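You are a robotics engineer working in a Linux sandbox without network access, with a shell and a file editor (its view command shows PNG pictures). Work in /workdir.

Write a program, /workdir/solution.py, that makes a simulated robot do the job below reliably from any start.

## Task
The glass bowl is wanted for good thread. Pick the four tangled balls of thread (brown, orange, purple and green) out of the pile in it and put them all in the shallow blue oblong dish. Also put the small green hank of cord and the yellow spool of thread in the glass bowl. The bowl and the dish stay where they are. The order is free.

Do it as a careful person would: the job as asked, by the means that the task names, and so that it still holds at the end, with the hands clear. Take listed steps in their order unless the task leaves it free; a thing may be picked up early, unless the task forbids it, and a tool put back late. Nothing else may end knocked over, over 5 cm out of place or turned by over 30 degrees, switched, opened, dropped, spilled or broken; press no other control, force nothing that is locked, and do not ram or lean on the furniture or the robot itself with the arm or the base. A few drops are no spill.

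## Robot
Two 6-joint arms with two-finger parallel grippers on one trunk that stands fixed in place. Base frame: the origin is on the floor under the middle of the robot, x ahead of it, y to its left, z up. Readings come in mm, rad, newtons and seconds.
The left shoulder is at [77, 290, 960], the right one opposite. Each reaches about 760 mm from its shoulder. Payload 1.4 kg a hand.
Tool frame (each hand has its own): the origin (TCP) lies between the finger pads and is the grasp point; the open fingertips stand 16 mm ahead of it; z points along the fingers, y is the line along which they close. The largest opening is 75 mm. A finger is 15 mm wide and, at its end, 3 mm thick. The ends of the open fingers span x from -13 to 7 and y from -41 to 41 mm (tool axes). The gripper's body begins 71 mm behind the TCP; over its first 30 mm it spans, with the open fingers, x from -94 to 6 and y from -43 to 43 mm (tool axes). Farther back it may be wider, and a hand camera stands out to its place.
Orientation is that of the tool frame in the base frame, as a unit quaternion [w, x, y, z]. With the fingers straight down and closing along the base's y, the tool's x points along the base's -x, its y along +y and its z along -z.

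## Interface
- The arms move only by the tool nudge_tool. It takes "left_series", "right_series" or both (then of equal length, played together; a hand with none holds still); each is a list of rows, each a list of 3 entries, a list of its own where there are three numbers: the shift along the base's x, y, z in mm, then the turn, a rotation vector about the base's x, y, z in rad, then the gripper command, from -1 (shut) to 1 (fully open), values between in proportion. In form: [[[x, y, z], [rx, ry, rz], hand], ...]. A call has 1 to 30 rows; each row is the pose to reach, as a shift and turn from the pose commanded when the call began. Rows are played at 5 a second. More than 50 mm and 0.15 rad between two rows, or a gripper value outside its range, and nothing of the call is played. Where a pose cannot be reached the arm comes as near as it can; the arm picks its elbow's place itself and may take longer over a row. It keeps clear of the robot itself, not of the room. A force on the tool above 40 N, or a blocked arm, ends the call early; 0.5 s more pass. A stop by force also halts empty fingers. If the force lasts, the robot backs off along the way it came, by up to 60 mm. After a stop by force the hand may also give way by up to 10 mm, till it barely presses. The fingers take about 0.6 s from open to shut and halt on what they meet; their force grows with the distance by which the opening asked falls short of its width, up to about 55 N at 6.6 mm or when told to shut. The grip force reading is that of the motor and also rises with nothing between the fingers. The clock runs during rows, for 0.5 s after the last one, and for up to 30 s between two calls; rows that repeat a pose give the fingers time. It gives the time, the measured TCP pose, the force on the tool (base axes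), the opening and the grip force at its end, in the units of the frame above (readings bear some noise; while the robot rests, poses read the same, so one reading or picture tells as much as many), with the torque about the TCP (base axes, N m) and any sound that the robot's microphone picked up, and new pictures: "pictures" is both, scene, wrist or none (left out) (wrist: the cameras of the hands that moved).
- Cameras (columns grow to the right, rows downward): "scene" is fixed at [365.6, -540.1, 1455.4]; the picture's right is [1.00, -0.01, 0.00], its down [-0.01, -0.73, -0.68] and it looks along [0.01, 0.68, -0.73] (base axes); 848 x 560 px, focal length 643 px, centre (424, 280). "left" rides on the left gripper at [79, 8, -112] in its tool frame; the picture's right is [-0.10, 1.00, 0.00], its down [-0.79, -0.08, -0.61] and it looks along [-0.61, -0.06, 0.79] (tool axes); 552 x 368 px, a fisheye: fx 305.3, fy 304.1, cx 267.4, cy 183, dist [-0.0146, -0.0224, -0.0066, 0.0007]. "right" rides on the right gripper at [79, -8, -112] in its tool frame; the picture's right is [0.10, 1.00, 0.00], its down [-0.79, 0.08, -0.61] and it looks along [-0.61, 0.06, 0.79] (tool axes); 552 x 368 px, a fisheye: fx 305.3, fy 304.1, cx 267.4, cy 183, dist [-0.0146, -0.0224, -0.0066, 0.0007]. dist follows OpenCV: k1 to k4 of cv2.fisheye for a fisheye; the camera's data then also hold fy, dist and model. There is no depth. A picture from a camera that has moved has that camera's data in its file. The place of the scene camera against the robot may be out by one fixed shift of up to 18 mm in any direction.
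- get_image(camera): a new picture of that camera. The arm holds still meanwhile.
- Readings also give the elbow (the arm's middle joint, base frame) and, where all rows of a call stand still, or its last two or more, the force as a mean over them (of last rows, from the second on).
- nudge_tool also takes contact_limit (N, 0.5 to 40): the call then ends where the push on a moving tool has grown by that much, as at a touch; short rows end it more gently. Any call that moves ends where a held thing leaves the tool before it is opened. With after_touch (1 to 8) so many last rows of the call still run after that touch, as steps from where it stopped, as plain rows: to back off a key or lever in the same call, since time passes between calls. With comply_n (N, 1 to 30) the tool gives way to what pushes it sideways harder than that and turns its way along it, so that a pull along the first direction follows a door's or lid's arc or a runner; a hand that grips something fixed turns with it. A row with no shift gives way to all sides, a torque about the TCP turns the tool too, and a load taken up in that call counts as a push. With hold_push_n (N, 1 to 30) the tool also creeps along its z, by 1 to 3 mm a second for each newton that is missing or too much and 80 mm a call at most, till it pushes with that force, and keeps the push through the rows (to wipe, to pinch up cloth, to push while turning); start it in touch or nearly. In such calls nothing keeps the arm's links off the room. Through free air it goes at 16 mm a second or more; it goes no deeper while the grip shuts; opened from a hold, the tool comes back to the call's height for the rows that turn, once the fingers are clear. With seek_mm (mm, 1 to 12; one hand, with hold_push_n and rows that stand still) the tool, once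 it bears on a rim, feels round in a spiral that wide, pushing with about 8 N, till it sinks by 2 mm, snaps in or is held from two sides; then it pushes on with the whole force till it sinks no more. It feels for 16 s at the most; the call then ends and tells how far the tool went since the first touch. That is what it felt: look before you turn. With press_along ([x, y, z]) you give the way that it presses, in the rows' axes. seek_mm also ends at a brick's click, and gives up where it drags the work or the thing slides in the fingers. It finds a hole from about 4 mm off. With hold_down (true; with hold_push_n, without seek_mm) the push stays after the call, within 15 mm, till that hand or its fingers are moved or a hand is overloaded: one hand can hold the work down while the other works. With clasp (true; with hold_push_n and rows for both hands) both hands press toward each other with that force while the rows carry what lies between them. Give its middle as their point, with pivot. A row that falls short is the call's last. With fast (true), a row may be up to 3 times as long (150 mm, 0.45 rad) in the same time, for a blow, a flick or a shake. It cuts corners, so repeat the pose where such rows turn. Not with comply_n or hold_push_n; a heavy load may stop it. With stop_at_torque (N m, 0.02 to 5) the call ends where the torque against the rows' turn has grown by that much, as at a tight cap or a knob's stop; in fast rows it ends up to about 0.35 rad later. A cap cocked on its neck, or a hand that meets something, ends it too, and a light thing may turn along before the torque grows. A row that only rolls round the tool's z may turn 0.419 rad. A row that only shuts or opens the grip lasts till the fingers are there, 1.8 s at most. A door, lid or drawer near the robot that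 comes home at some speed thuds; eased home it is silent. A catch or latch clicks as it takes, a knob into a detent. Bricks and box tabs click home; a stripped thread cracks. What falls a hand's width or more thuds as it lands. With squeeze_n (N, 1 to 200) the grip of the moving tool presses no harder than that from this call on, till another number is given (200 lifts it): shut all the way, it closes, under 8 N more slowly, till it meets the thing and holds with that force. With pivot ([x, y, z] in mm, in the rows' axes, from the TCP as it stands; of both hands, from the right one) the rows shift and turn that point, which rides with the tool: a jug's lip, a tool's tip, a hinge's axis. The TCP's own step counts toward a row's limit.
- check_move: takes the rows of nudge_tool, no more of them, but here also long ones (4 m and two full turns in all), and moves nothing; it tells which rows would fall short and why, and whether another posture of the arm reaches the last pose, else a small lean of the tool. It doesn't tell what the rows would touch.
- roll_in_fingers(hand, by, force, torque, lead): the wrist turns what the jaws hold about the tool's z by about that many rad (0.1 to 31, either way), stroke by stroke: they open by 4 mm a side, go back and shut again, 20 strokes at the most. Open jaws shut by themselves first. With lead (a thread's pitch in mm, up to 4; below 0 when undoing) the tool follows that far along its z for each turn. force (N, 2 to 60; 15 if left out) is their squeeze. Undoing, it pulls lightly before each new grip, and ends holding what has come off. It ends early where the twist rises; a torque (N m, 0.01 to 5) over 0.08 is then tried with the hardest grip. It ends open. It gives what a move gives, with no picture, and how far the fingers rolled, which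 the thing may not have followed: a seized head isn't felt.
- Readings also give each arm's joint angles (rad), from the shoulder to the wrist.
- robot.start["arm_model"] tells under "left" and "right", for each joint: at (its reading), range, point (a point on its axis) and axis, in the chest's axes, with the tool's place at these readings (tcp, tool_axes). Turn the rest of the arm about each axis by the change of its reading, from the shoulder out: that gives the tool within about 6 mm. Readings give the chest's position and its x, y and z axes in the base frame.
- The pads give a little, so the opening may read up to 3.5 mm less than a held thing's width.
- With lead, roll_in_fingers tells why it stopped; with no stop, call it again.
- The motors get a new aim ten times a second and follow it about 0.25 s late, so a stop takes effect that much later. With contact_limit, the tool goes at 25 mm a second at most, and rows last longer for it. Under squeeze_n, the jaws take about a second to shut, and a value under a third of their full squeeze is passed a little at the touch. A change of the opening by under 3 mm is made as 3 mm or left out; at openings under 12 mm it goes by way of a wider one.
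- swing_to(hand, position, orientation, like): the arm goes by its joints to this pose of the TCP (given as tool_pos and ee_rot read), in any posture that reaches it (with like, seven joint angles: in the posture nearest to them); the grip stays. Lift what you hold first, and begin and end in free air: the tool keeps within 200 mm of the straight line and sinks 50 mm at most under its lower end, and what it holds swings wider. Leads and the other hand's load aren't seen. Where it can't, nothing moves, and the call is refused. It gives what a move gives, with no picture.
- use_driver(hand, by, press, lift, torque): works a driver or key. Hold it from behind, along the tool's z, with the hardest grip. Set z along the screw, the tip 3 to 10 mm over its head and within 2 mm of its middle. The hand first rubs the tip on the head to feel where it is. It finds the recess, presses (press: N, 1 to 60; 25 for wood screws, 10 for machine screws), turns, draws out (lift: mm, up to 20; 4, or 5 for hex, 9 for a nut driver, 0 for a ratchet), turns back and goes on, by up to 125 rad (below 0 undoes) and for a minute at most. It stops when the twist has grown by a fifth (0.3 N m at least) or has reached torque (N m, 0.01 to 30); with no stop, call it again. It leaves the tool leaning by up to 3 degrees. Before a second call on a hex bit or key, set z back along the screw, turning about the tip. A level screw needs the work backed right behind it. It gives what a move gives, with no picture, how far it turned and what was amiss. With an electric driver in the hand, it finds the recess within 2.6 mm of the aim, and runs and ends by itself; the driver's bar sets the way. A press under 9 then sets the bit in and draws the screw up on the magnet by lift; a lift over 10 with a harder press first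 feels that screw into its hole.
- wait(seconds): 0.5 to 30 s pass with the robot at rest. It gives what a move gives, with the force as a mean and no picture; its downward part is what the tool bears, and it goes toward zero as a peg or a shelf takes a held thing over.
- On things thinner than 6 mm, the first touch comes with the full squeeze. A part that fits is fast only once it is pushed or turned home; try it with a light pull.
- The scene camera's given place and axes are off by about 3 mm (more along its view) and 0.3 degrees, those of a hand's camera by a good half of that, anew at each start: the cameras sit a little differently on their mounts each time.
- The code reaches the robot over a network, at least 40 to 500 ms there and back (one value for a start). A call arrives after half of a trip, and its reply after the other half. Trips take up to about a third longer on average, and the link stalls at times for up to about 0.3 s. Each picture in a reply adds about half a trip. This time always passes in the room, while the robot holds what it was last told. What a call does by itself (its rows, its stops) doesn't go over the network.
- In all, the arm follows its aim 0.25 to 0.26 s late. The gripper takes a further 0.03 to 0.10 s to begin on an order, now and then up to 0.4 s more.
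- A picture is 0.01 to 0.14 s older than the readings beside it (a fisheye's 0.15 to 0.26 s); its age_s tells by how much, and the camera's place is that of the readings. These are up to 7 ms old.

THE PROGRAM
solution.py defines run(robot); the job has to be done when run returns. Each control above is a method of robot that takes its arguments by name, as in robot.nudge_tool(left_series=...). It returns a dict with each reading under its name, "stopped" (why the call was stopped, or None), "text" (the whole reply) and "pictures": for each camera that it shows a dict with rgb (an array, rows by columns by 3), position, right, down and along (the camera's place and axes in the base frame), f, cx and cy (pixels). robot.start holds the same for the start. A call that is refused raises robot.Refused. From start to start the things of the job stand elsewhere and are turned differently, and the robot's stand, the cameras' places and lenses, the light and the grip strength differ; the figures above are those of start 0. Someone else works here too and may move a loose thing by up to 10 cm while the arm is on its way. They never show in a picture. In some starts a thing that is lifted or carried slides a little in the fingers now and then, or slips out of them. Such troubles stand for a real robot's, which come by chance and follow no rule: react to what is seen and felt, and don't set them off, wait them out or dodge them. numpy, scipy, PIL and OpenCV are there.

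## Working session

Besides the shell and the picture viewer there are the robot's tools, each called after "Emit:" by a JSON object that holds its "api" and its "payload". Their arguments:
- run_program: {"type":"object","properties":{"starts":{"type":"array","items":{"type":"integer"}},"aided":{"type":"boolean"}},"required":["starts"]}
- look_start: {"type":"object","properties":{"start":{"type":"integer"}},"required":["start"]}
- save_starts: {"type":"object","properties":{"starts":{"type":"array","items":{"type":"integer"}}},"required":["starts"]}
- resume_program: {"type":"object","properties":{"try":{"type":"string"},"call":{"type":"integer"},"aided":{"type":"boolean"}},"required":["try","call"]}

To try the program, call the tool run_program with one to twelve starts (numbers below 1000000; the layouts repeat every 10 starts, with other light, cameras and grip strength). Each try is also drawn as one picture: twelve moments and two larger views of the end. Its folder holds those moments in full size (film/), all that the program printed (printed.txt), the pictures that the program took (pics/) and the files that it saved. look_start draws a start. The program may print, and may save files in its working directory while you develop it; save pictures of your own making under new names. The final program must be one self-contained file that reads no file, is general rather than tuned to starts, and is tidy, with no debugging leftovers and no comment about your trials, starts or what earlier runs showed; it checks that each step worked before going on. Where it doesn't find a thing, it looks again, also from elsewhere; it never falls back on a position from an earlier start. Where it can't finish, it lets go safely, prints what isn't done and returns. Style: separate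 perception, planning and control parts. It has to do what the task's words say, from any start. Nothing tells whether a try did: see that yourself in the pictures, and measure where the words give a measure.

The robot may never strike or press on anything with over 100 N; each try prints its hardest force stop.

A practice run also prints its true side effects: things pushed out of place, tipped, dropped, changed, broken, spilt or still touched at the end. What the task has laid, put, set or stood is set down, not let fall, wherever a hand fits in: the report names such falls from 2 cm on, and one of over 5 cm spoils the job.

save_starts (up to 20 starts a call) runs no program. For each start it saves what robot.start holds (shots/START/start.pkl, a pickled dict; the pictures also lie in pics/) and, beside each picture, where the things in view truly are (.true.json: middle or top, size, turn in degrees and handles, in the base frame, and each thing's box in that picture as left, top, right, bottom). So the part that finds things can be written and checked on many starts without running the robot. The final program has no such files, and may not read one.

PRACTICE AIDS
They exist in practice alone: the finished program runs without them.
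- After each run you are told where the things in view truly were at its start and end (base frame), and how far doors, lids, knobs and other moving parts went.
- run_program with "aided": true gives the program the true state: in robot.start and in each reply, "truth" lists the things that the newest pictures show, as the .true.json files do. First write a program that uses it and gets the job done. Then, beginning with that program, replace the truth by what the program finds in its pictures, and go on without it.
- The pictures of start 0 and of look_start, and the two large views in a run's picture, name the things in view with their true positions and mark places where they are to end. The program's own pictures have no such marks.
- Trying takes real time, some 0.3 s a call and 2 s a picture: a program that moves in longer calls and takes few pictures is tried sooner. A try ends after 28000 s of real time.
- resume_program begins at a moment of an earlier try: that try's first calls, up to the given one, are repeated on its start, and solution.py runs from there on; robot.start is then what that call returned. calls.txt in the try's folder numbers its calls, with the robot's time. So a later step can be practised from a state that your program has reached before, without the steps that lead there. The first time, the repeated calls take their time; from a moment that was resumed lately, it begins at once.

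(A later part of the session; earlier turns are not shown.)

```bash
cd /workdir && cut -c1-220 runs/011_start37/trace.txt | grep -v register
```

```text
 291.7 #1   move left z260 miss [ 1.  -4.3  9.8] turn 1.6 F [ 0.2 -1.5 -2.6] op 74.9
 326.4 #16 survey: desk 739.6 marks 274 views 7 cpu 5.5 off [ 1.3 -5.8 -2.4]
 326.4 #16     bowl (array([571.3,  94.2, 739.6]), '', '', 'err[  0.   0. -26.]')
 326.4 #16     dish (array([524.1, -96.9, 739.6]), '', '0.72', 'err[ 2.8 -2.1 -8. ]')
 326.4 #16     laptop (array([783.1, -31.3, 739.6]), '', '0.84', 'err[ 6.8 -0.5 -8. ]')
 326.4 #16     brown ball (array([514.5, -61.1, 761.2]), '', '0.49', 'err[ 6.1  2.7 -0.4]')
 326.4 #16     orange ball (array([541. , -39.4, 763. ]), '', '0.80', 'err[ 2.7  2.4 -0.6]')
 326.4 #16     purple ball (array([ 549. , -121.7,  761.9]), '', '0.69', 'err[3.7 0.1 0.3]')
 326.4 #16     green ball (array([ 511.8, -141.8,  762. ]), '', '0.83', 'err[ 2.5  0.1 -0.6]')
 326.4 #16     hank (array([668.9, 165.4, 751.6]), array([1. , 0.1, 0. ]), '0.56', 'err[6.5 2.2 1. ]')
 326.4 #16     spool (array([488.8, 226.1, 764.5]), array([0., 0., 1.]), '0.63', 'err[ 2.5  1.9 -3.1]')
 343.3 #19   follow hank True [-1.6 -1.   0. ] 0.81/0.77 err[4.9 1.2 1. ]
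 343.3 #19   follow laptop True [-2.1  1.   0. ] 
 343.3 #19 GRIP hank left cost 56.0 op 52 at [655.7 171.4 757.7] tilt 38 slope 0 roll -26 lee 29 in tool [-6.9  2.  13. ]
 343.3 #19 DRAG ('hank left cost 27.6 op 60 at [661.8 170.8 757.7] tilt 38 slope 0 roll -36 lee 12', array([-11.5,  27.7,   0. ]))
 350.0 #20   move left z43 miss [ 1.4 -0.9  1.9] turn 0.4 F [-3.6  0.1  1.8] op 59.9
 350.0 #21   follow hank True [-1.1  0.2  0. ] 0.73/0.70 err[3.8 1.4 1. ]
 353.0 #22   move left z18 miss [ 3.6 -0.2  2.4] turn 1.1 F [-5.3  1.6  3.7] op 59.9
 355.1 #23   fingers 0.0 -> 48.4 force 10.8 shift [-0.  -0.1 -2.4]
 357.8 #24   move left z21 miss [ 1.3 -6.2 -2.6] turn 0.9 F [ 8.6 -1.2 -0.7] op 48.4
 359.8 #25   fingers 60.0 -> 60.5 force 0.0 shift [1.9 1.8 0.1]
 362.8 #26   move left z120 miss [-6.7  1.7 -7.2] turn 2.1 F [-1.9 -0.1 -2.2] op 60.5
 400.4 #41   follow laptop True [ 2.  -0.5  0. ] err[ 6.6  0.  -8. ]
 400.4 #41   follow dish True [0.1 0.5 0. ] err[ 2.9 -1.6 -8. ]
 400.4 #41 survey: desk 739.6 marks 274 views 7 cpu 6.3 off [ 1.3 -5.8 -2.4]
 400.4 #41     bowl (array([571.3,  94.4, 739.6]), '', '', 'err[  0.    0.2 -26. ]')
 400.4 #41     dish (array([524.2, -96.4, 739.6]), '', '0.72', 'err[ 2.9 -1.6 -8. ]')
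 400.4 #41     laptop (array([783. , -30.8, 739.6]), '', '0.83', 'err[ 6.6  0.  -8. ]')
 400.4 #41     brown ball (array([514.3, -61. , 761.8]), '', '0.47', 'err[5.9 3.9 0.2]')
 400.4 #41     orange ball (array([541.3, -40. , 762.5]), '', '0.79', 'err[ 3.   1.9 -1.1]')
 400.4 #41     purple ball (array([ 548.9, -121.7,  761.8]), '', '0.69', 'err[3.6 0.1 0.2]')
 400.4 #41     green ball (array([ 511.6, -141.9,  761.8]), '', '0.82', 'err[ 2.3 -0.  -0.8]')
 400.4 #41     hank (array([657.9, 184.4, 751.8]), array([1. , 0.1, 0. ]), '0.64', 'err[4.6 3.2 1.2]')
 400.4 #41     spool (array([489.1, 226.1, 765.5]), array([0., 0., 1.]), '0.62', 'err[ 2.7  1.9 -2.1]')
 416.7 #44   follow hank True [0.2 0.1 0. ] 0.92/0.84 err[4.8 3.2 1.2]
 416.7 #44   follow laptop True [-2.1  0.2  0. ] err[ 4.6  0.2 -8. ]
 416.7 #44 GRIP hank left cost 24.9 op 45 at [656.9 187.7 758.6] tilt 31 slope -6 roll 21 lee 19 in tool [ 3.  -2.7  6.5]
 416.7 #44 DRAG ('hank left cost 23.5 op 37 at [650.7 182.5 758.9] tilt 31 slope -6 roll 31 lee 21', array([-11.3,  11.3,   0. ]))
 424.6 #45   move left z44 miss [ 1.9 -1.   2. ] turn 0.5 F [-0.8  0.7  2.4] op 36.5
 424.6 #46   follow hank True [4.2 1.2 0. ] 0.86/0.74 err[9.  4.5 1.2]
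 427.0 #47   move left z41 miss [-1.   1.3 -4.8] turn 0.5 F [-5.7  1.5  1. ] op 36.5
 429.1 #48   move left z19 miss [-0.5 -0.5  0.9] turn 0.6 F [-8.4  1.6  2.7] op 36.5
 431.9 #49   fingers 0.0 -> 26.1 force 11.7 shift [ 1.4 -1.2  0.4]
 434.0 #50   move left z24 miss [ 5.9 -4.2 -1.8] turn 1.7 F [ 7.5 -2.7  0.1] op 26.1
 435.9 #51   fingers 37.0 -> 37.1 force 0.1 shift [ 0.4 -1.9 -0.6]
 438.8 #52   move left z120 miss [-10.5   3.2 -12.3] turn 2.8 F [-0.7 -0.5 -2.4] op 37.1
 440.6 #53   move left z120 miss [-1.2  0.2  0.4] turn 0.0 F [-0.7  0.3 -2.5] op 37.1
 444.6 #54   move left z260 miss [2.7 2.8 9.5] turn 1.4 F [ 2.2  1.  -1.4] op 75.1
 477.8 #68   follow laptop True [ 0.3 -0.2  0. ] err[ 4.9  0.  -8. ]
 477.8 #68   follow dish True [-0.1 -0.1  0. ] err[ 2.8 -1.7 -8. ]
 477.8 #68 survey: desk 739.6 marks 274 views 7 cpu 6.4 off [ 1.3 -5.8 -2.4]
 477.8 #68     bowl (array([571.4,  94.4, 739.6]), '', '', 'err[  0.1   0.3 -26. ]')
 477.8 #68     dish (array([524.1, -96.5, 739.6]), '', '0.72', 'err[ 2.8 -1.7 -8. ]')
 477.8 #68     laptop (array([781.2, -30.8, 739.6]), '', '0.82', 'err[ 4.9  0.  -8. ]')
 477.8 #68     brown ball (array([514. , -60.7, 761.4]), '', '0.51', 'err[ 5.7  3.1 -0.2]')
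 477.8 #68     orange ball (array([541.2, -39.7, 762.8]), '', '0.79', 'err[ 2.9  1.1 -0.7]')
 477.8 #68     purple ball (array([ 548.8, -121.7,  762.1]), '', '0.71', 'err[3.5 0.2 0.5]')
 477.8 #68     green ball (array([ 511.7, -141.8,  762.1]), '', '0.82', 'err[ 2.4  0.  -0.4]')
 477.8 #68     hank (array([649. , 189.5, 751.9]), array([ 1., -0.,  0.]), '0.69', 'err[4.7 3.3 1.3]')
 477.8 #68     spool (array([489.1, 226.2, 764.9]), array([0., 0., 1.]), '0.63', 'err[ 2.8  2.  -2.7]')
 489.9 #69   move right z260 miss [ -4.3  -1.9 -12.2] turn 1.4 F [-1.6  0.6 -3.9] op 75.1
 494.2 #71   follow hank True [-0.4 -0.1  0. ] 0.88/0.83 err[4.3 3.2 1.3]
 494.2 #71   follow laptop True [-0.4  0.6  0. ] 
 494.2 #71 GRIP hank left cost 25.4 op 42 at [642.5 194.8 759.1] tilt 30 slope 0 roll -9 lee 29 in tool [-3. -3. 10.]
 499.0 #72   move left z44 miss [ 1.7 -2.2  2.3] turn 0.8 F [0.9 1.5 2.6] op 42.1
 499.0 #73   follow hank True [-1.4  0.5  0. ] 0.81/0.80 err[2.9 3.7 1.3]
 501.5 #74   move left z42 miss [ 1.3  0.2 -1.6] turn 0.4 F [ 5.6 -0.5 -0.2] op 41.9
 503.6 #75   move left z19 miss [ 3.5 -6.   6.3] turn 1.1 F [ 1.3 -0.8  2.3] op 42.1
 505.4 #76   move left z19 miss [ 3.8 -4.7  3.2] turn 1.1 F [-8.1  0.4  3.1] op 42.1
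 508.5 #77   fingers 0.0 -> 24.7 force 10.3 shift [-3.9  3.2 -4.4]
 508.5 #77 release hank left cost 7.0 op 41 at [559.3  81.  767.7] tilt 23 slope 0 roll -16 lee 42
 511.4 #78   move left z89 miss [ -6.9   1.5 -15.4] turn 2.0 F [ 2.  -0.4 -2.3] op 24.7
 513.3 #79   move left z89 miss [-0.4  0.1  0.1] turn 0.1 F [ 1.3 -0.4 -3. ] op 24.7
 516.4 #82   hold hank [-3.2 -0.   8.8] -> (array([-2.3,  0.1,  9.5]), 'turn', array([-0. ,  2.6, -0. ]), '0.81/0.62')
 516.4 #82   follow bowl True [ 1.5 -2.4  0. ] err[  1.6  -2.2 -26. ]
 516.4 #82 release hank left cost 6.3 op 41 at [561.2  78.1 768.9] tilt 23 slope 0 roll -16 lee 39
 520.8 #83   move left z45 miss [0.5 0.7 9.9] turn 0.8 F [ 0.7 -0.4  1.2] op 24.7
 523.1 #84   move left z29 miss [-4.5  2.4  4.3] turn 0.4 F [-3.2  2.9  4.8] op 24.7
 524.9 #85   move left z29 miss [-2.8  1.6  4.5] turn 1.3 F [-9.3  4.8  5.9] op 24.7
 526.8 #86   fingers 41.492419461545445 -> 41.8 force 0.1 shift [ 5.1 -1.3 -8.4]
 529.3 #87   move left z90 miss [-0.9  0.2 -9. ] turn 0.6 F [ 1.  -0.1 -2.1] op 41.8
 531.0 #88   move left z90 miss [-1.   0.9 -2.4] turn 0.2 F [ 1.1  0.2 -2.1] op 41.8
 532.9 #90   follow hank True [4.6 1.1 0. ] 0.79/0.84 err[1.  3.1 7.8]
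 537.1 #92   follow spool True [ 0.4 -0.4  0. ] 0.82/0.79 err[ 3.2  1.7 -2.7]
 537.1 #92 GRIP spool left cost 2.0 op 55 at [486.8 227.4 774.7] tilt 23 slope 0 roll -20 lee 152 in tool [ 0.8 -0.  10.2]
 541.5 #93   move left z60 miss [-1.9 -0.8 -1. ] turn 0.7 F [0.  1.  2.5] op 54.7
 541.5 #94   follow spool True [-0.2  0.2  0. ] 0.71/0.74 err[ 3.1  1.8 -2.7]
 544.5 #95   move left z35 miss [-4.   0.4 -1.6] turn 0.2 F [0.  0.5 1.5] op 54.7
 548.1 #96   fingers 0.0 -> 26.5 force 9.1 shift [-0.1  1.5 -1.5]
 548.1 #96 release spool left cost 6.4 op 41 at [562.4 121.7 781.8] tilt 23 slope 0 roll -61 lee 28
 550.9 #97   move left z105 miss [-2.8  0.1 -2.7] turn 0.7 F [-0.4 -0.1 -2.3] op 26.5
 555.4 #100   hold spool [-4.5  0.   9.1] -> (array([-6.6,  0.1,  8.8]), 'turn', array([ 0. , -3.4,  0. ]), '0.78/0.71')
 555.4 #100   follow bowl True [0.6 1.8 0. ] err[  2.2   0.7 -26. ]
 555.4 #100 release spool left cost 5.8 op 41 at [562.6 125.3 781.5] tilt 23 slope 0 roll -61 lee 28
 559.8 #101   move left z58 miss [ 0.1 -2.1  1.2] turn 0.4 F [ 1.6 -1.   1.9] op 26.5
 561.9 #102   move left z42 miss [ 0.9 -1.3 14.6] turn 0.6 F [-1.7 -0.1  6.3] op 26.5
 561.9 #102 SETBACK the left hand did not get to its place
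 561.9 #102 release spool left cost 8.7 op 47 at [588.2 120.  782.1] tilt 23 slope 6 roll -61 lee 25
 564.3 #103   move left z89 miss [  0.3   0.2 -14.4] turn 0.5 F [-4.2  0.4 -1.2] op 26.5
 566.0 #104   move left z89 miss [-3.1  1.4 -7.1] turn 0.9 F [ 0.   0.5 -1.9] op 26.5
 567.8 #107   hold spool [-6.6  0.1  8.8] -> (array([-6.6,  0. ,  8.3]), 'turn', array([ 0. , -1.2,  0. ]), '0.77/0.69')
 567.8 #107   follow bowl True [0.5 0.9 0. ] err[  2.6   1.6 -26. ]
 567.8 #107 release spool left cost 9.3 op 47 at [588.8 120.8 781.7] tilt 23 slope 6 roll -61 lee 25
 572.1 #108   move left z58 miss [0.  1.8 3.2] turn 0.5 F [ 1.5 -1.   1.5] op 26.5
 574.3 #109   move left z42 miss [-1.9  0.2 -2.6] turn 0.5 F [-1.7  0.4  0.7] op 26.5
 576.2 #110   fingers 46.704831393015915 -> 46.4 force 0.1 shift [0.1 0.7 0.1]
 578.5 #111   move left z90 miss [-0.7  2.3 -7.8] turn 0.4 F [-1.   0.2 -2.4] op 46.4
 580.4 #113   follow spool True [2.1 1.5 0. ] 0.92/0.76 err[ 2.7  0.2 -0.6]
 618.7 #128   follow laptop True [ 0.7 -0.3  0. ] err[ 5.2  0.3 -8. ]
 618.7 #128   follow dish True [ 0.1 -0.4  0. ] err[ 2.9 -2.1 -8. ]
 618.7 #128 survey: desk 739.6 marks 274 views 7 cpu 5.4 off [ 1.3 -5.8 -2.4]
 618.7 #128     bowl (array([571.6,  93.8, 739.6]), '', '', 'err[  0.3   0.6 -26. ]')
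 618.7 #128     dish (array([524.2, -96.9, 739.6]), '', '0.72', 'err[ 2.9 -2.1 -8. ]')
 618.7 #128     laptop (array([781.5, -30.5, 739.6]), '', '0.82', 'err[ 5.2  0.3 -8. ]')
 618.7 #128     brown ball (array([514.1, -60.7, 762.3]), '', '0.48', 'err[5.8 4.2 0.7]')
 618.7 #128     orange ball (array([541.3, -40. , 762.4]), '', '0.78', 'err[ 2.   1.8 -1.2]')
 618.7 #128     purple ball (array([ 548.9, -121.5,  762.1]), '', '0.71', 'err[3.6 0.3 0.5]')
 618.7 #128     green ball (array([ 511.7, -141.8,  762.1]), '', '0.81', 'err[ 2.4  0.  -0.4]')
 618.7 #128     hank (array([572.1,  75.7, 761.7]), array([-0.4,  0.9,  0. ]), '0.82', 'err[4.8 1.5 4.1]')
 618.7 #128     spool (array([591.5, 113.9, 771.9]), array([0., 0., 1.]), '0.74', 'err[ 3.1  0.7 -2.6]')
```

View /workdir/runs/011_start37/film.png

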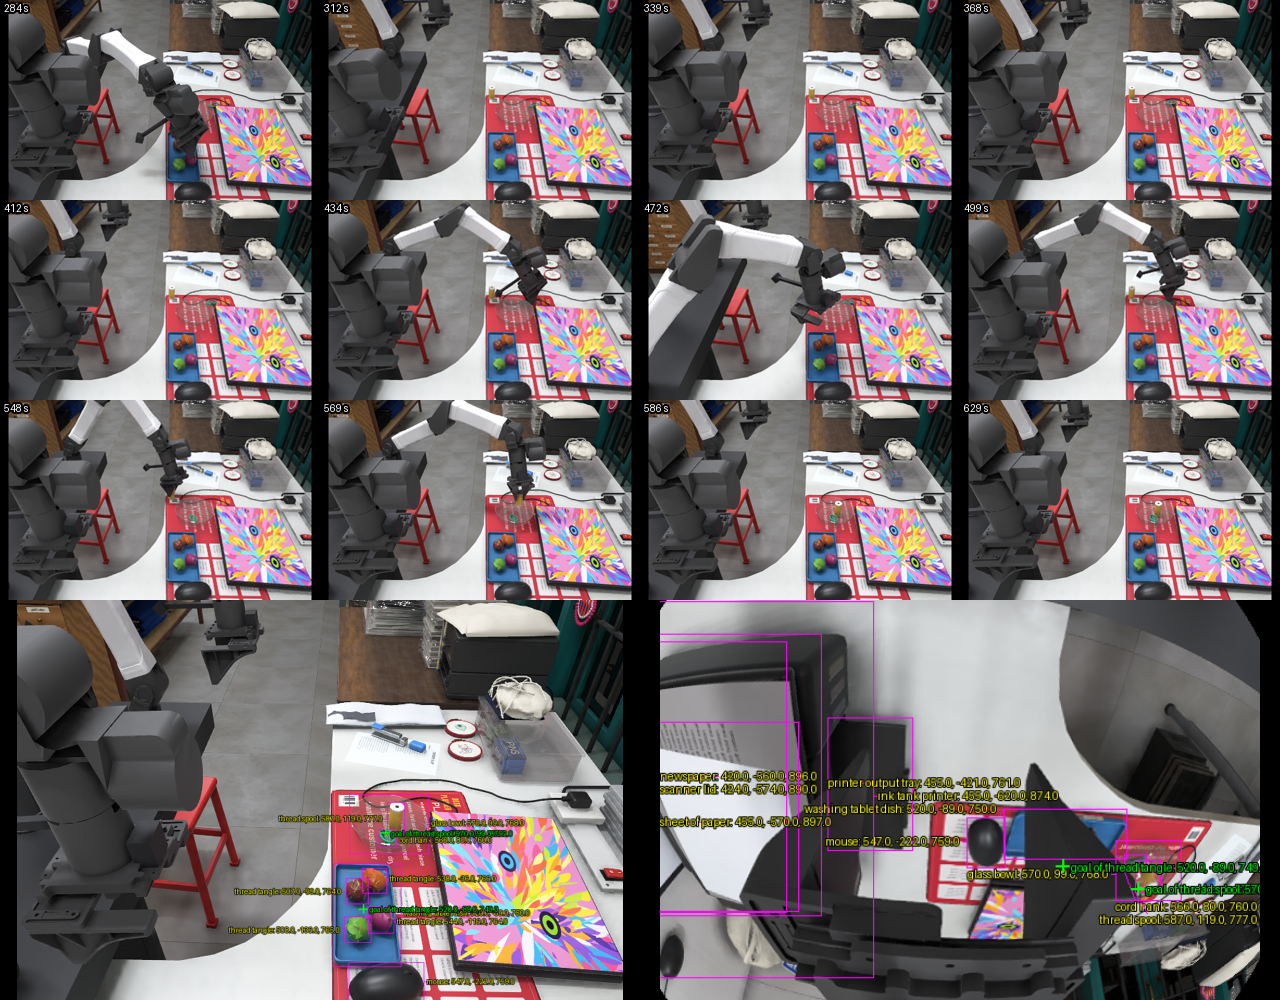

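```bash
cd /workdir && cat dev/pics.py && ls runs/011_start37/pics | tr '\n' ' ' && sed -n 95,112p runs/011_start37/calls.txt | cut -c1-200; tail -30 runs/011_start37/calls.txt | cut -c1-160
```

```text
import sys,glob,cv2,numpy as np,re
# usage: pics.py run call call ...   (call numbers of get_image calls)
run=sys.argv[1]; calls=[l.split() for l in open(run+'/calls.txt')]
imgs=[int(c[0]) for c in calls if c[3]=='get_image']
files=sorted(f for f in glob.glob(run+'/pics/*.png') if not f.split('/')[-1].startswith('000'))
files.sort(key=lambda f:int(re.findall(r'(\d+)_\w+\.png',f)[0]))
ims=[]
for n in map(int,sys.argv[2:]):
    k=max(i for i,c in enumerate(imgs) if c<=n); im=cv2.resize(cv2.imread(files[k]),(552,368)); cv2.putText(im,str(imgs[k]),(5,20),0,.6,(0,255,255),2); ims.append(im)
while len(ims)%3: ims.append(ims[0]*0)
cv2.imwrite('/workdir/dev/w.png',np.vstack([np.hstack(ims[i:i+3]) for i in range(0,len(ims),3)]))
148_scene.json 148_scene.png 150_left.json 150_left.png 152_left.json 152_left.png 154_left.json 154_left.png 158_right.json 158_right.png 160_right.json 160_right.png 162_right.json 162_right.png 166_left.json 166_left.png 168_left.json 168_left.png 176_scene.json 176_scene.png 178_left.json 178_left.png 180_left.json 180_left.png 182_left.json 182_left.png 186_right.json 186_right.png 188_right.json 188_right.png 190_right.json 190_right.png 194_left.json 194_left.png 196_left.json 196_left.png 206_scene.json 206_scene.png 208_left.json 208_left.png 210_left.json 210_left.png 212_left.json 212_left.png 215_right.json 215_right.png 218_right.json 218_right.png 220_right.json 220_right.png 223_left.json 223_left.png 226_left.json 226_left.png 234_left.json 234_left.png 235_scene.json 235_scene.png 243_left.json 243_left.png 245_left.json 245_left.png 247_left.json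 247_left.png 253_left.json 253_left.png 254_scene.json 254_scene.png 260_left.json 260_left.png 261_scene.json 261_scene.png 267_left.json 267_left.png 269_scene.json 269_scene.png 271_left.json 271_left.png 273_left.json 273_left.png 275_left.json 275_left.png 278_right.json 278_right.png 280_right.json 280_right.png 283_right.json 283_right.png 95 246.6 s nudge_tool
96 247.0 s get_image
97 251.2 s nudge_tool
98 251.5 s get_image
99 256.1 s nudge_tool
100 256.6 s get_image
101 258.7 s nudge_tool
102 261.0 s nudge_tool
103 263.8 s nudge_tool
104 266.7 s nudge_tool
105 271.0 s nudge_tool
106 271.4 s get_image
107 272.1 s get_image
108 275.4 s nudge_tool
109 277.5 s nudge_tool
110 279.4 s nudge_tool
111 281.9 s nudge_tool
112 283.6 s nudge_tool
213 556.5 s get_image
214 559.8 s nudge_tool
215 561.9 s nudge_tool
216 564.3 s nudge_tool
217 566.0 s nudge_tool
218 567.8 s nudge_tool
219 568.2 s get_image
220 568.9 s get_image
221 572.1 s nudge_tool
222 574.3 s nudge_tool
223 576.2 s nudge_tool
224 578.5 s nudge_tool
225 580.4 s nudge_tool
226 580.8 s get_image
227 585.8 s nudge_tool
228 586.2 s get_image
229 589.9 s nudge_tool
230 590.3 s get_image
231 594.2 s nudge_tool
232 594.5 s get_image
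233 600.2 s nudge_tool
234 600.5 s get_image
235 604.5 s nudge_tool
236 608.0 s nudge_tool
237 608.4 s get_image
238 612.6 s nudge_tool
239 613.0 s get_image
240 618.7 s nudge_tool
241 619.1 s get_image
242 628.7 s nudge_tool
```

```bash
cd /workdir && cat src/c_things.py
```

```text
# ----------------------------------------------------------------------------------------------------------------------
# Perception: the things
# ----------------------------------------------------------------------------------------------------------------------

BALL_COLOURS = ("brown", "orange", "purple", "green")
LOOSE_COLOURS = BALL_COLOURS + ("teal", "yellow")


def rings(radii, heights, count=24):
    angles = np.linspace(0, 2 * np.pi, count, endpoint=False)
    return np.array([[r * np.cos(a), r * np.sin(a), z] for r, z in zip(radii, heights) for a in angles])


def spheroid(radius, half_length):
    latitudes = np.linspace(-np.pi / 2, np.pi / 2, 11)
    return rings(radius * np.cos(latitudes), half_length * np.sin(latitudes), 16)


def lying(yaw):
    """Axes whose z is level and has this heading."""
    return turn_about("z", yaw) @ turn_about("y", np.pi / 2)


def freedoms(shifts, turns, shift_axes, turn_axes):
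    """The ways in which a pose may be off, as rows (shift, rotation vector), from the doubts along and about axes."""
    rows = linalg.block_diag((shift_axes * shifts).T, (turn_axes * turns).T)
    return rows[rows.any(1)]


class Evidence:
    """What a view says for (1) and against (-1) a colour, pixel by pixel; 0 where something else may be in front."""

    def __init__(self, view, colour, gap_px):
        disc = cv2.getStructuringElement(cv2.MORPH_ELLIPSE, (2 * gap_px + 1,) * 2)
        own = cv2.morphologyEx(colour_map(view, colour) * view.free, cv2.MORPH_CLOSE, disc)
        loose = np.maximum(colour_map(view, *LOOSE_COLOURS), colour_map(view, colour))
        against = (1 - np.maximum(own, cv2.morphologyEx(loose, cv2.MORPH_CLOSE, disc))) * view.free
        against *= 1 - 0.6 * colour_map(view, "murky", "black")  # may be its own shade
        self.view = view
        self.image = np.dstack([own - against, own + against])
        self.sums = np.cumsum(self.image, 1) - self.image / 2

    @classmethod
    def of(cls, view, colour, gap, distance):
        """The evidence after gaps of so many mm in the colour of a thing at this distance are closed."""
        return cls._kept(view, colour, int(np.clip(round(gap / 2 * view.focal[0] / distance), 0, 16)))

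    @classmethod
    @lru_cache(maxsize=20)
    def _kept(cls, view, colour, gap_px):
        return cls(view, colour, gap_px)

    def within(self, points):
        """Over the convex outline of these points: the evidence's sum, the pixels that tell, and all pixels."""
        hull = cv2.convexHull(self.view.project(points).astype(np.float32))
        corners = hull[:, 0]
        edges = np.roll(corners, -1, 0) - corners
        top, bottom = np.clip([corners[:, 1].min(), corners[:, 1].max()], 0, len(self.sums) - 1)
        rows = top + (bottom - top) * (np.arange(48)[:, None] + 0.5) / 48
        crossings = corners[:, 0] + (rows - corners[:, 1]) * edges[:, 0] / np.where(edges[:, 1] == 0, 1, edges[:, 1])
        left = crossings[:, edges[:, 1] < 0].max(1, initial=0)
        right = crossings[:, edges[:, 1] > 0].min(1, initial=self.sums.shape[1] - 1)
        ends = np.float32([np.minimum(left, right), right]).clip(0)
        sums = cv2.remap(self.sums, ends, np.float32([rows[:, 0]] * 2), cv2.INTER_LINEAR).mean(1)
        return np.append((sums[1] - sums[0]) * (bottom - top), cv2.contourArea(hull))


class Solid:
    """Something of a known convex shape and colour. It is found by laying its outline over pictures."""
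    LEAST_SUPPORT = 0.1
    gap = 5.0  # the widest gap in its colour

    def __init__(self, name, colour, surface, radius):
        self.name, self.colour, self.surface, self.radius = name, colour, surface, radius
        self.pose = None

    def tally(self, view, pose, near):
        evidence = Evidence.of(view, self.colour, self.gap, length(near - view.pose.place))
        return evidence.within(pose.to_base(self.surface))

    def agreement(self, view, pose):
        """How well a view bears a pose out, from -1 to 1, and the share of the outline that it has a say on."""
        if view.pose.to_own(pose.place)[2] < 30:
            return 0.0, 0.0
        total, telling, area = self.tally(view, pose, pose.place)
        return total / max(telling, 1.0), telling / max(area, 1.0)

    def support(self, views, pose):
        """The agreement of all views together, which is less if they show little of the place."""
        agreement, shown = np.transpose([self.agreement(view, pose) for view in views])
        return agreement @ shown / (shown.sum() + 0.3)

    def fit(self, views, guess, ways):
        """The pose that the views bear out best, off a guess in the given ways."""
        views = [view for view in views if self.agreement(view, guess)[1] > 0.05]
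        weights = [(0.5 if view.tool is None else 1.0) / self.tally(view, guess, guess.place)[2] for view in views]
        steps = 1 / np.maximum(length(ways / [5, 5, 5, 0.2, 0.2, 0.2]), 1)

        def cost(values):
            pose = guess.corrected(values @ ways)
            found = sum(weight * self.tally(view, pose, guess.place)[0] for view, weight in zip(views, weights))
            return 0.035 * values @ values - found * self.radius / 17.5

        best = np.zeros(len(ways))
        for size in (1.0, -0.4):
            options = {"initial_simplex": np.vstack([best, best + size * np.diag(steps)]), "xatol": 0.02, "fatol": 1e-3}
            best = optimize.minimize(cost, best, method="Nelder-Mead", options=options).x
        return guess.corrected(best @ ways)

    def likely_places(self, views, heights, count, allowed=True):
        """Where on the desk, at any of these heights, the views agree on a patch of its colour and size."""
        plan = Plan.of_desk(3.0)
        images = [Evidence.of(view, self.colour, self.gap, view.pose.place[2] - heights[0] + 50).image for view in views]
        scores = []
        for height in heights:
            total = sum(view.sample(image, plan.points(height)) for view, image in zip(views, images))
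            inner, outer = (cv2.GaussianBlur(total, (0, 0), share * self.radius / plan.step) for share in (0.5, 1.3))
            scores.append((inner - 0.5 * outer).sum(-1) / (inner[..., 1] + 0.5))
        best, levels = np.max(scores, 0) * allowed, np.argmax(scores, 0)
        places = []
        for _ in range(count):
            cell = np.unravel_index(best.argmax(), best.shape)
            if best[cell] > 0.1:
                places.append(np.append(plan.xy[cell], heights[levels[cell]]))
                best[length(plan.xy - plan.xy[cell]) < 2 * self.radius] = 0
        return places

    def best_of(self, views, poses):
        """The pose with the most support, or None if none has enough."""
        supports = [self.support(views, pose) for pose in poses]
        return poses[np.argmax(supports)] if max(supports, default=-1) >= self.LEAST_SUPPORT else None


class Loose(Solid):
    """A thing to be moved. It is round about its own z."""
    fussiness = 0.0  # how much it matters that the fingers close square to that axis
    squeeze = 15.0  # newtons

    def __init__(self, name, colour, surface, radius):
        super().__init__(name, colour, surface, radius)
        self.bulk = surface  # the room that other things must leave it
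        self.last_pose = None  # while it is not found, the hands keep clear of where it was
        self.tried = []  # the tool's axes at each try to grip it

    def attitudes(self):
        """Groups of ways in which it may rest."""
        return [[np.eye(3)]]

    def turn_doubts(self, axes):
        """By how much a rough guess of its attitude may be off, about each of its axes."""
        return [0.0] * 3

    def unrest(self, axes):
        """A cost of setting it down with these axes."""
        return np.zeros(axes.shape[:-2])

    def grip_levels(self):
        """The places along its own z at which it may be gripped, the best first."""
        return np.zeros(1)

    def depth(self, axes):
        """How far its lowest point lies under its middle."""
        return -(axes[..., 2, :] @ self.surface.T).min(-1)

    def top(self, plan):
        """The height of its upper side over each cell of a plan; -inf beside it."""
        pose, heights = self.pose or self.last_pose, np.full(plan.shape, -np.inf)
        if pose is not None:
            near = length(plan.xy - pose.place[:2]) < length(self.bulk).max() + 1
            faces = ConvexHull(pose.to_base(self.bulk)).equations
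            upward = faces[:, 2] >= 0
            levels = -(plan.xy[near] @ faces[:, :2].T + faces[:, 3]) / (faces[:, 2] + np.where(upward, 1e-6, -1e-6))
            upper, lower = levels[:, upward].min(1), levels[:, ~upward].max(1)
            heights[near] = np.where(upper >= lower, upper, -np.inf)
        return heights

    def search(self, views, desk_height, allowed, taken):
        """Find it anywhere on the desk but at places taken by others; its pose is None if the views do not show it."""
        places = self.likely_places(views, desk_height + np.arange(12.0, 65.0, 8.0), 3, allowed)
        poses = []
        for place in places + ([] if self.pose is None else [self.pose.place]):
            for group in self.attitudes():
                guess = max((Pose(place, axes) for axes in group), key=lambda pose: self.support(views, pose))
                pose = self.fit(views, guess, freedoms([20, 20, 20], self.turn_doubts(guess.axes), np.eye(3), guess.axes))
                clear = all(length(pose.place - other) > 18 for other in taken)
                if clear and -9 < pose.place[2] - self.depth(pose.axes) - desk_height < 60:
                    poses.append(pose)
        self.last_pose = self.pose or self.last_pose
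        self.pose = self.best_of(views, [pose for pose in poses if self._stands_out(views, pose)])

    def _stands_out(self, views, pose):
        """Whether at least two views show its colour at this pose, with other colours round it."""
        witnesses = 0
        for view in views:
            if np.prod(self.agreement(view, pose)) > 0.1:
                evidence = Evidence.of(view, self.colour, self.gap, length(pose.place - view.pose.place))
                inner, outer = (evidence.within(pose.to_base(self.surface + by * unit(self.surface))) for by in (0, 14))
                witnesses += (outer - inner)[0] < -0.45 * (outer - inner)[1]
        return witnesses >= 2

    def follow(self, view):
        """Update its place from one more picture. Tells whether that shows it about where it was."""
        turns = 0.4 * np.array(self.turn_doubts(self.pose.axes))
        pose = self.fit([view], self.pose, freedoms([10, 10, 0], turns, np.eye(3), self.pose.axes))
        if self.support([view], pose) < self.LEAST_SUPPORT or length(pose.place - self.pose.place) > 14:
            return False
        self.pose = pose
        return True

    def in_fingers(self, view, hold):
        """Its pose in the tool's frame, from a picture of that hand and a guess; None if it is not between the fingers."""
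        tool = view.tool.corrected(view.error)
        turns = [0.0, 0.25, 0.0] if self.fussiness else [0.0] * 3
        pose = self.fit([view], tool.carry(hold), freedoms([6, 1, 5], turns, tool.axes, tool.axes))
        return tool.relate(pose) if self.support([view], pose) >= self.LEAST_SUPPORT else None


class Ball(Loose):
    squeeze = 8.0

    def __init__(self, colour):
        super().__init__(f"{colour} ball", colour, spheroid(18.5, 18.5), 17.5)


class Hank(Loose):
    gap = 12.0
    fussiness = 20.0

    def __init__(self):
        super().__init__("hank", "teal", spheroid(13.0, 24.0), 14.0)
        self.bulk = spheroid(13.5, 32.0)  # a thin tip stands out at one end

    def attitudes(self):
        return [lying(np.radians(np.arange(0, 180, 20)))]

    def turn_doubts(self, axes):
        return 0.35 * np.abs(axes[2])

    def unrest(self, axes):
        return (axes[..., 2, 2] / 0.3) ** 2

    def grip_levels(self):
        return np.array([0.0, -7.0, 7.0])

    def tally(self, view, pose, near):
        """It is made of open loops, so other colours within its outline count for less."""
        total, telling, area = super().tally(view, pose, near)
        excused = 0.6 * (telling - total) / 2
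        return np.array([total + excused, telling - excused, area])


class Spool(Loose):
    HALF_LENGTH = 27.5
    gap = 4.0
    fussiness = 150.0

    def __init__(self):
        super().__init__("spool", "yellow", rings([13.7, 13.7], [-self.HALF_LENGTH, self.HALF_LENGTH]), 14.0)

    def attitudes(self):
        return [[np.eye(3)], lying(np.radians(np.arange(0, 180, 15)))]

    def turn_doubts(self, axes):
        return [0.0] * 3 if abs(axes[2, 2]) > 0.99 else [0.25, 0.25, 0.0]

    def unrest(self, axes):
        rise = np.minimum(axes[..., 2, 2] ** 2, 1)
        return np.minimum((1 - rise) / 0.07 ** 2, 10 + rise / 0.2 ** 2)

    def grip_levels(self):
        return 10 * self.pose.axes[2, 2:]

    def tally(self, view, pose, near):
        """Its side is yellow, and the end that faces the camera is white."""
        distance = length(near - view.pose.place)
        yellow, white = Evidence.of(view, self.colour, self.gap, distance), Evidence.of(view, "white", 8.0, distance)
        thread = pose.to_base(self.surface * [0.92, 0.92, 0.96])
        facing = self.surface[:, 2] * pose.to_own(view.pose.place)[2] > self.HALF_LENGTH ** 2
        if not facing.any():
            return yellow.within(thread)
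        return (yellow.within(thread) - yellow.within(thread[facing])
                + white.within(pose.to_base(self.surface[facing])) * [0.5, 0.5, 1.0])


class Slab(Solid):
    """A flat oblong thing. Its frame lies on the desk under its middle, with x along its length."""
    LEAST_SUPPORT = 0.35
    WAYS = freedoms([20, 20, 0], [0, 0, 0.2], np.eye(3), np.eye(3))

    def __init__(self, name, colour, half_size, rounding, heights):
        self.half_size, self.height = np.array(half_size), heights[-1]
        straight = np.append(self.half_size - rounding, 0)
        corners = rings([rounding] * len(heights), heights, 16) + 1e-6
        sides = grid(spread(1, 0.25), [-1, 1], heights)
        surface = [corners + np.sign(corners) * straight, sides * [straight[0], half_size[1], 1],
                   sides[:, [1, 0, 2]] * [half_size[0], straight[1], 1]]
        super().__init__(name, colour, np.vstack(surface), half_size[1])

    def inside_by(self, points):
        """How far points lie inside its outline, seen from above."""
        return (self.half_size - np.abs((points[..., :2] - self.pose.place[:2]) @ self.pose.axes[:2, :2])).min(-1)

    def search(self, views, desk_height):
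        guesses = [Pose(place - self.height * UP, turn_about("z", yaw))
                   for place in self.likely_places(views, [desk_height + self.height], 2) for yaw in np.radians([0, 45, 90, 135])]
        self.pose = self.best_of(views, [self.fit(views, guess, self.WAYS) for guess in guesses])

    def follow(self, views):
        """Update its pose. Tells whether the views show it about where it was."""
        pose = self.fit(views, self.pose, 0.2 * self.WAYS)
        if self.support(views, pose) < self.LEAST_SUPPORT or length(pose.place - self.pose.place) > 14:
            return False
        self.pose = pose
        return True


class LaptopLid(Slab):
    gap = 12.0

    def __init__(self):
        super().__init__("laptop", "gaudy", (169.0, 119.0), 2.0, (28.5,))

    def top(self, plan):
        return np.where(self.inside_by(plan.xy) > -5, self.pose.place[2] + self.height, -np.inf)


class Dish(Slab):
    FLOOR, WALL = 4.0, 6.0

    def __init__(self):
        super().__init__("dish", "blue", (100.0, 50.0), 12.0, (0.0, 15.0))

    def top(self, plan):
        inside = self.inside_by(plan.xy)
        return self.pose.place[2] + np.select([inside > self.WALL, inside > -1], [self.FLOOR, self.height], -np.inf)

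    def holds(self, thing):
        return self.inside_by(thing.pose.place) > 12 and thing.pose.place[2] - self.pose.place[2] < 40

    def spots(self):
        return self.pose.to_base(grid(spread(65, 13), spread(20, 10), [self.FLOOR]))

    def waste(self, poses):
        """A cost of things at these poses: in the middle of a quarter, each leaves room for three more."""
        return (length(np.abs(self.pose.to_own(poses.place)[:, :2]) - [39, 20]) / 8) ** 2


class Bowl:
    """The glass bowl. It shows only as a haze, which ends at its rim. Its frame lies on the desk under its middle."""
    name = "bowl"
    RIM, HEIGHT, FLOOR = 74.0, 52.0, 7.0
    INSIDE = ((38.0, 46.0, 54.0, 64.0, 71.0), (FLOOR, 11.0, 18.0, 32.0, HEIGHT))  # radii and heights
    LEAST_SUPPORT = 0.2

    def __init__(self):
        self.pose = None

    def _rim_response(self, view, plan, desk_height):
        """For each place of a plan, how well the haze steps up into a circle about it, and the share of that in view."""
        points = plan.points(desk_height + self.HEIGHT)
        free = np.float32(ndimage.minimum_filter(view.sample(view.free, points), 5) * (view.coarseness(points) < 2.5))
        roots = np.sqrt(white_balanced(view.rgb))
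        haze = view.sample(roots.min(-1) - 0.6 * roots.max(-1), points)
        slope = ndimage.gaussian_filter(haze, 1.0, order=(1, 0)) + 1j * ndimage.gaussian_filter(haze, 1.0, order=(0, 1))
        gentle = free * 0.6 * np.abs(slope) / (0.3 ** 2 + np.abs(slope) ** 2)
        offsets = Plan.around((0, 0), 80, plan.step).xy
        ring = np.exp(-0.5 * ((length(offsets) - self.RIM) / 1.5) ** 2)
        inward = np.arctan2(-offsets[..., 1], -offsets[..., 0])

        def round_ring(image, weights):
            return cv2.filter2D(np.float32(image), -1, weights * ring / ring.sum(), borderType=cv2.BORDER_CONSTANT)

        response = sum(round_ring(gentle * wave(order * np.angle(slope)), wave(order * inward))
                       for order in (1, 2, 3, 4) for wave in (np.cos, np.sin))
        return response / 4, round_ring(free, 1.0)

    def _best(self, views, desk_height, allowed):
        plan = Plan.of_desk(2.0)
        response, shown = np.sum([self._rim_response(view, plan, desk_height) for view in views], 0)
        support = response / (shown + 0.2 + 0.1 * len(views)) * allowed(plan.xy)
        cell = np.unravel_index(support.argmax(), support.shape)
        if support[cell] < self.LEAST_SUPPORT:
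            return None
        weights = np.maximum(support - 0.7 * support[cell], 0) * (length(plan.xy - plan.xy[cell]) < 5)
        return Pose(np.append(plan.places(ndimage.center_of_mass(weights)), desk_height), np.eye(3))

    def search(self, views, desk_height):
        self.pose = self._best(views, desk_height, lambda places: True)

    def follow(self, views):
        pose = self._best(views, self.pose.place[2], lambda places: self.inside_by(places) > self.RIM - 14)
        self.pose = pose or self.pose
        return pose is not None

    def inside_by(self, points):
        return self.RIM - length(points[..., :2] - self.pose.place[:2])

    def top(self, plan):
        radius = self.RIM - self.inside_by(plan.xy)
        return np.where(radius < self.RIM + 2, self.pose.place[2] + np.interp(radius, *self.INSIDE), -np.inf)

    def holds(self, thing):
        return self.inside_by(thing.pose.place) > 18 and thing.pose.place[2] - self.pose.place[2] < self.HEIGHT + 15

    def spots(self):
        return self.pose.to_base(rings([8, 14, 19, 24], [self.FLOOR] * 4, 16))

    def waste(self, poses):
        """A cost of things at these poses: half way out, and not pointing at the middle, each leaves room for another."""
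        out = self.pose.to_own(poses.place) * [1, 1, 0]
        pointing, level = np.sum(poses.axes[..., 2] * unit(out), -1), length(poses.axes[:, :2, 2])
        return ((length(out) - 17 - 9 * level) / 6) ** 2 + 15 * pointing ** 2


class World:
    """What is known of the desk and of the things on it."""
    CORD_HEIGHT, MOUSE_HEIGHT = 7.0, 35.0

    def __init__(self):
        self.map = None
        self.bowl, self.dish, self.laptop = Bowl(), Dish(), LaptopLid()
        self.balls = [Ball(colour) for colour in BALL_COLOURS]
        self.hank, self.spool = Hank(), Spool()
        self.loose = self.balls + [self.hank, self.spool]
        self.plan = Plan.of_desk(1.5)
        self.clutter = np.zeros(self.plan.shape)

    def home_of(self, thing):
        return self.dish if thing in self.balls else self.bowl

    def lies_on_desk(self, thing):
        return not (self.bowl.holds(thing) or self.dish.holds(thing))

    def is_home(self, thing):
        home = self.home_of(thing)
        return thing.pose is not None and home.pose is not None and home.holds(thing)

    @staticmethod
    def lies_on(upper, lower):
        offset = upper.pose.place - lower.pose.place
        return length(offset[:2]) < 31 and offset[2] > 16

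    def locate_all(self, views):
        """Find everything anew in these views, which show the desk as it is now."""
        for slab in (self.laptop, self.dish):
            if slab.pose is None or not slab.follow(views):
                slab.search(views, self.map.height)
        self.bowl.search(views, self.map.height)
        off_lid = True if self.laptop.pose is None else self.laptop.inside_by(Plan.of_desk(3.0).xy) < 0
        taken = []
        for thing in reversed(self.loose):  # the brown ball, which is the hardest to tell, comes last
            thing.search(views, self.map.height, off_lid, taken)
            taken += [] if thing.pose is None else [thing.pose.place]
        black = self._black(views)
        wide = cv2.morphologyEx(np.uint8(black), cv2.MORPH_OPEN, cv2.getStructuringElement(cv2.MORPH_ELLIPSE, (21, 21)))
        self.clutter = np.maximum(self.CORD_HEIGHT * black, self.MOUSE_HEIGHT * wide)

    def find_again(self, container, views):
        """Look for a container all over the desk; what lay in it is taken to have gone along."""
        before, content = container.pose, [thing for thing in self.loose if thing.pose is not None and container.holds(thing)]
        container.search(views, self.map.height)
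        container.pose = container.pose or before
        for thing in content:
            thing.pose = thing.pose.shifted(container.pose.place - before.place)

    def look_closer(self, thing, view):
        """Update a thing and what lies about it from a close picture. Tells whether the thing is still there."""
        if not thing.follow(view):
            return False
        self.follow_neighbours(thing, thing.pose.place, view)
        if self.laptop.inside_by(thing.pose.place) > -60:
            self.laptop.follow([view])
        near = length(self.plan.xy - thing.pose.place[:2]) < 60
        self.clutter = np.maximum(self.clutter, self.CORD_HEIGHT * (self._black([view]) & near))
        return True

    def follow_neighbours(self, thing, place, view):
        """Update the other things that lie near a place, if they are in plain view."""
        for other in self.loose:
            if other is not thing and other.pose is not None and length(other.pose.place - place) < 70:
                if other.support([view], other.pose) > 0 and other.agreement(view, other.pose)[1] > 0.75:
                    other.follow(view)

    def _black(self, views):
        """Where the desk is black in most views: if thin, that is a cord; if wide, it may be a mouse."""
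        points = self.plan.points(self.map.height + 3)
        black = sum(view.sample(colour_map(view, "black") * view.free, points) for view in views)
        black = black / (sum(view.sample(view.free, points) for view in views) + 0.4) > 0.35
        for container in (self.bowl, self.dish):
            if container.pose is not None:
                black &= container.inside_by(self.plan.xy) < 0
        return black

    def heights(self, without=None):
        """The height of the top of everything over each cell of the plan; -inf over the bare desk."""
        tops = [thing.top(self.plan) for thing in [self.laptop, self.dish, self.bowl] + self.loose if thing is not without]
        return np.max(tops + [np.where(self.clutter > 0, self.map.height + self.clutter, -np.inf)], 0)
```

```bash
cd /workdir && python - <<'E'
import cv2,numpy as np
ims=[cv2.resize(cv2.imread('runs/011_start37/pics/%s.png'%n),(736,490)) for n in ['243_left','253_left','260_left','267_left']]
cv2.imwrite('dev/w.png',np.vstack([np.hstack(ims[:2]),np.hstack(ims[2:])]))
E
```

```text
(no output)
```

View /workdir/dev/w.png

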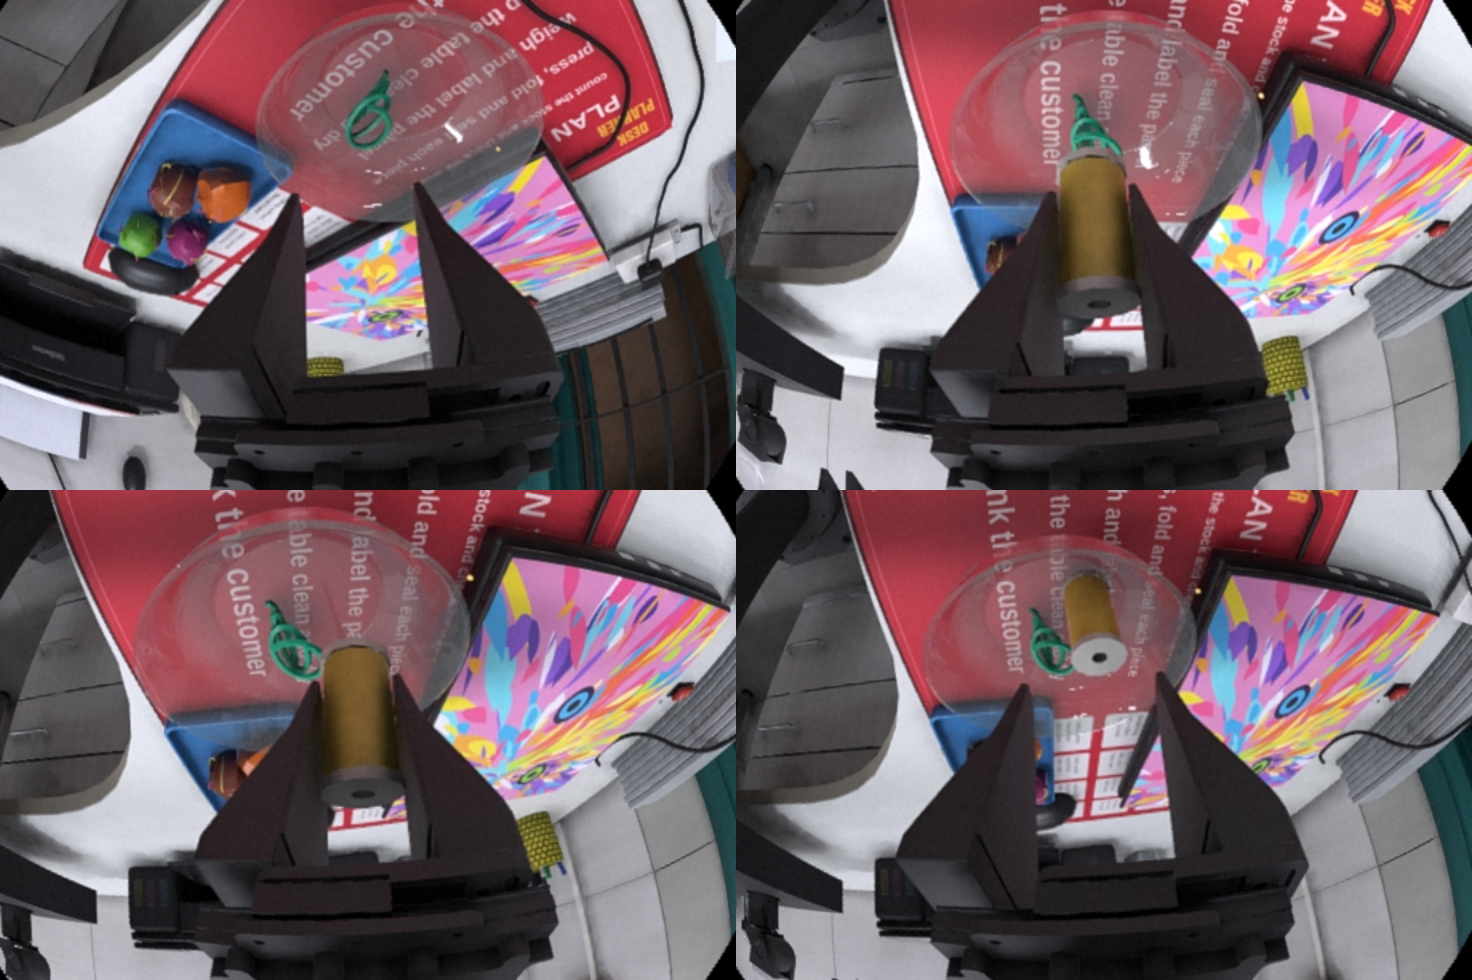

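```bash
cd /workdir && timeout 550 python dev/t18.py 1 2 8 2>&1 | cut -c1-170 | tail -50
```

```text
layout 1 [518.6  55.9 738.7]
  brown  r   5.1 op65 tilt38 slope  0 roll   2 lee 62 [-3.  0.  1.] | r   3.0 op60 tilt 0 slope  0 roll -16 lee 86 [-39.   20.   23.5]  1.0 0.2
  purple l   7.8 op55 tilt23 slope  0 roll  56 lee 30 [-3.  0.  4.] | l   5.2 op50 tilt38 slope  0 roll  34 lee 73 [39.  20.  23.5]  2.8 0.2
  orange l   5.8 op55 tilt23 slope  0 roll -40 lee 43 [-3.  0.  4.] | l   7.3 op50 tilt38 slope  0 roll  31 lee 48 [ 39.  -20.   23.5]  1.9 0.2
  green  l   5.6 op47 tilt15 slope  0 roll  -2 lee 60 [-3.  0.  4.] | l  15.8 op42 tilt38 slope -6 roll  27 lee  9 [-39.  -20.   23.4]  1.0 0.2
  hank   l  19.9 op60 tilt 8 slope  0 roll-107 lee 25 [-3.  0. 10.] | l   7.5 op55 tilt12 slope-12 roll  64 lee 31 [  7.3 -17.6  22.3] [-0.8 -0.4 -0.3] 0.8 0.2
  spool  l   0.9 op55 tilt 8 slope  0 roll  62 lee105 [-4.3  0.  10.9] | l   4.9 op50 tilt 8 slope  0 roll 110 lee 22 [ 0.  19.  35.5] [-0. -0.  1.] 0.9 0.1
layout 2 [516.5  53.9 744.1]
  brown  l   5.7 op65 tilt23 slope -6 roll   8 lee 70 [-3.  0.  4.] | l   5.3 op60 tilt38 slope  0 roll  31 lee 48 [ 39.  -20.   23.5]  1.0 0.2
  purple l   7.4 op55 tilt16 slope -6 roll  55 lee 32 [-3.  0.  4.] | l   6.9 op50 tilt38 slope  0 roll  34 lee 72 [39.  20.  23.4]  2.8 0.2
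  orange l   5.9 op55 tilt23 slope  0 roll -29 lee 50 [-3.  0.  4.] | l   7.0 op50 tilt38 slope  0 roll  29 lee 20 [-39.   20.   23.5]  1.9 0.2
  green  l   5.6 op55 tilt15 slope  0 roll  -2 lee 61 [-3.  0.  4.] | l  15.4 op50 tilt38 slope -6 roll  28 lee  9 [-39.  -20.   23.4]  0.9 0.2
  hank   l  15.9 op45 tilt 6 slope -6 roll   4 lee 30 [-3.  0. 10.] | l   5.1 op40 tilt 6 slope -6 roll 104 lee 32 [17.6 -7.3 21.2] [-0.4 -0.9  0.1] 0.9 0.2
  spool  l   0.9 op55 tilt 8 slope  0 roll  72 lee112 [-4.3  0.  10.9] | l   6.7 op50 tilt 8 slope  0 roll  91 lee 43 [-22.2   9.2  35.5] [-0. -0.  1.] 0.8 0.1
layout 8 [571.8  95.5 737.7]
  brown  r   6.7 op65 tilt45 slope  0 roll  -7 lee 22 [-3.  0.  1.] | r   4.6 op60 tilt15 slope  0 roll -20 lee 81 [-39.   20.   23.4]  0.7 0.2
  green  l  10.4 op55 tilt23 slope -6 roll  -8 lee 56 [-3.  0.  7.] | l   4.9 op50 tilt38 slope  0 roll  15 lee 45 [ 39.  -20.   23.5]  2.0 0.1
  orange l   8.0 op55 tilt14 slope-12 roll  82 lee 24 [-3.  0.  4.] | l   8.1 op50 tilt38 slope  0 roll  16 lee 82 [52.  20.  23.4]  1.3 0.2
  purple l   7.8 op47 tilt30 slope  0 roll  39 lee 30 [-3.  0.  4.] | l  15.1 op42 tilt45 slope  0 roll  19 lee  6 [-52.  -20.   23.5]  0.5 0.1
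  hank   l  44.8 op47 tilt38 slope  0 roll -16 lee 34 [-7.   0.  14.1] | l   5.6 op42 tilt30 slope  0 roll   3 lee 61 [  9.2 -22.2  21.6] [ 0.9  0.3 -0.2] 0.6 0.2
  spool  l   2.1 op55 tilt23 slope  0 roll  -0 lee153 [ 0.8  0.  10.2] | l   3.6 op50 tilt23 slope  0 roll -28 lee 47 [-17.6   7.3  35.5] [-0.  0.  1.] 0.5 0.2
```

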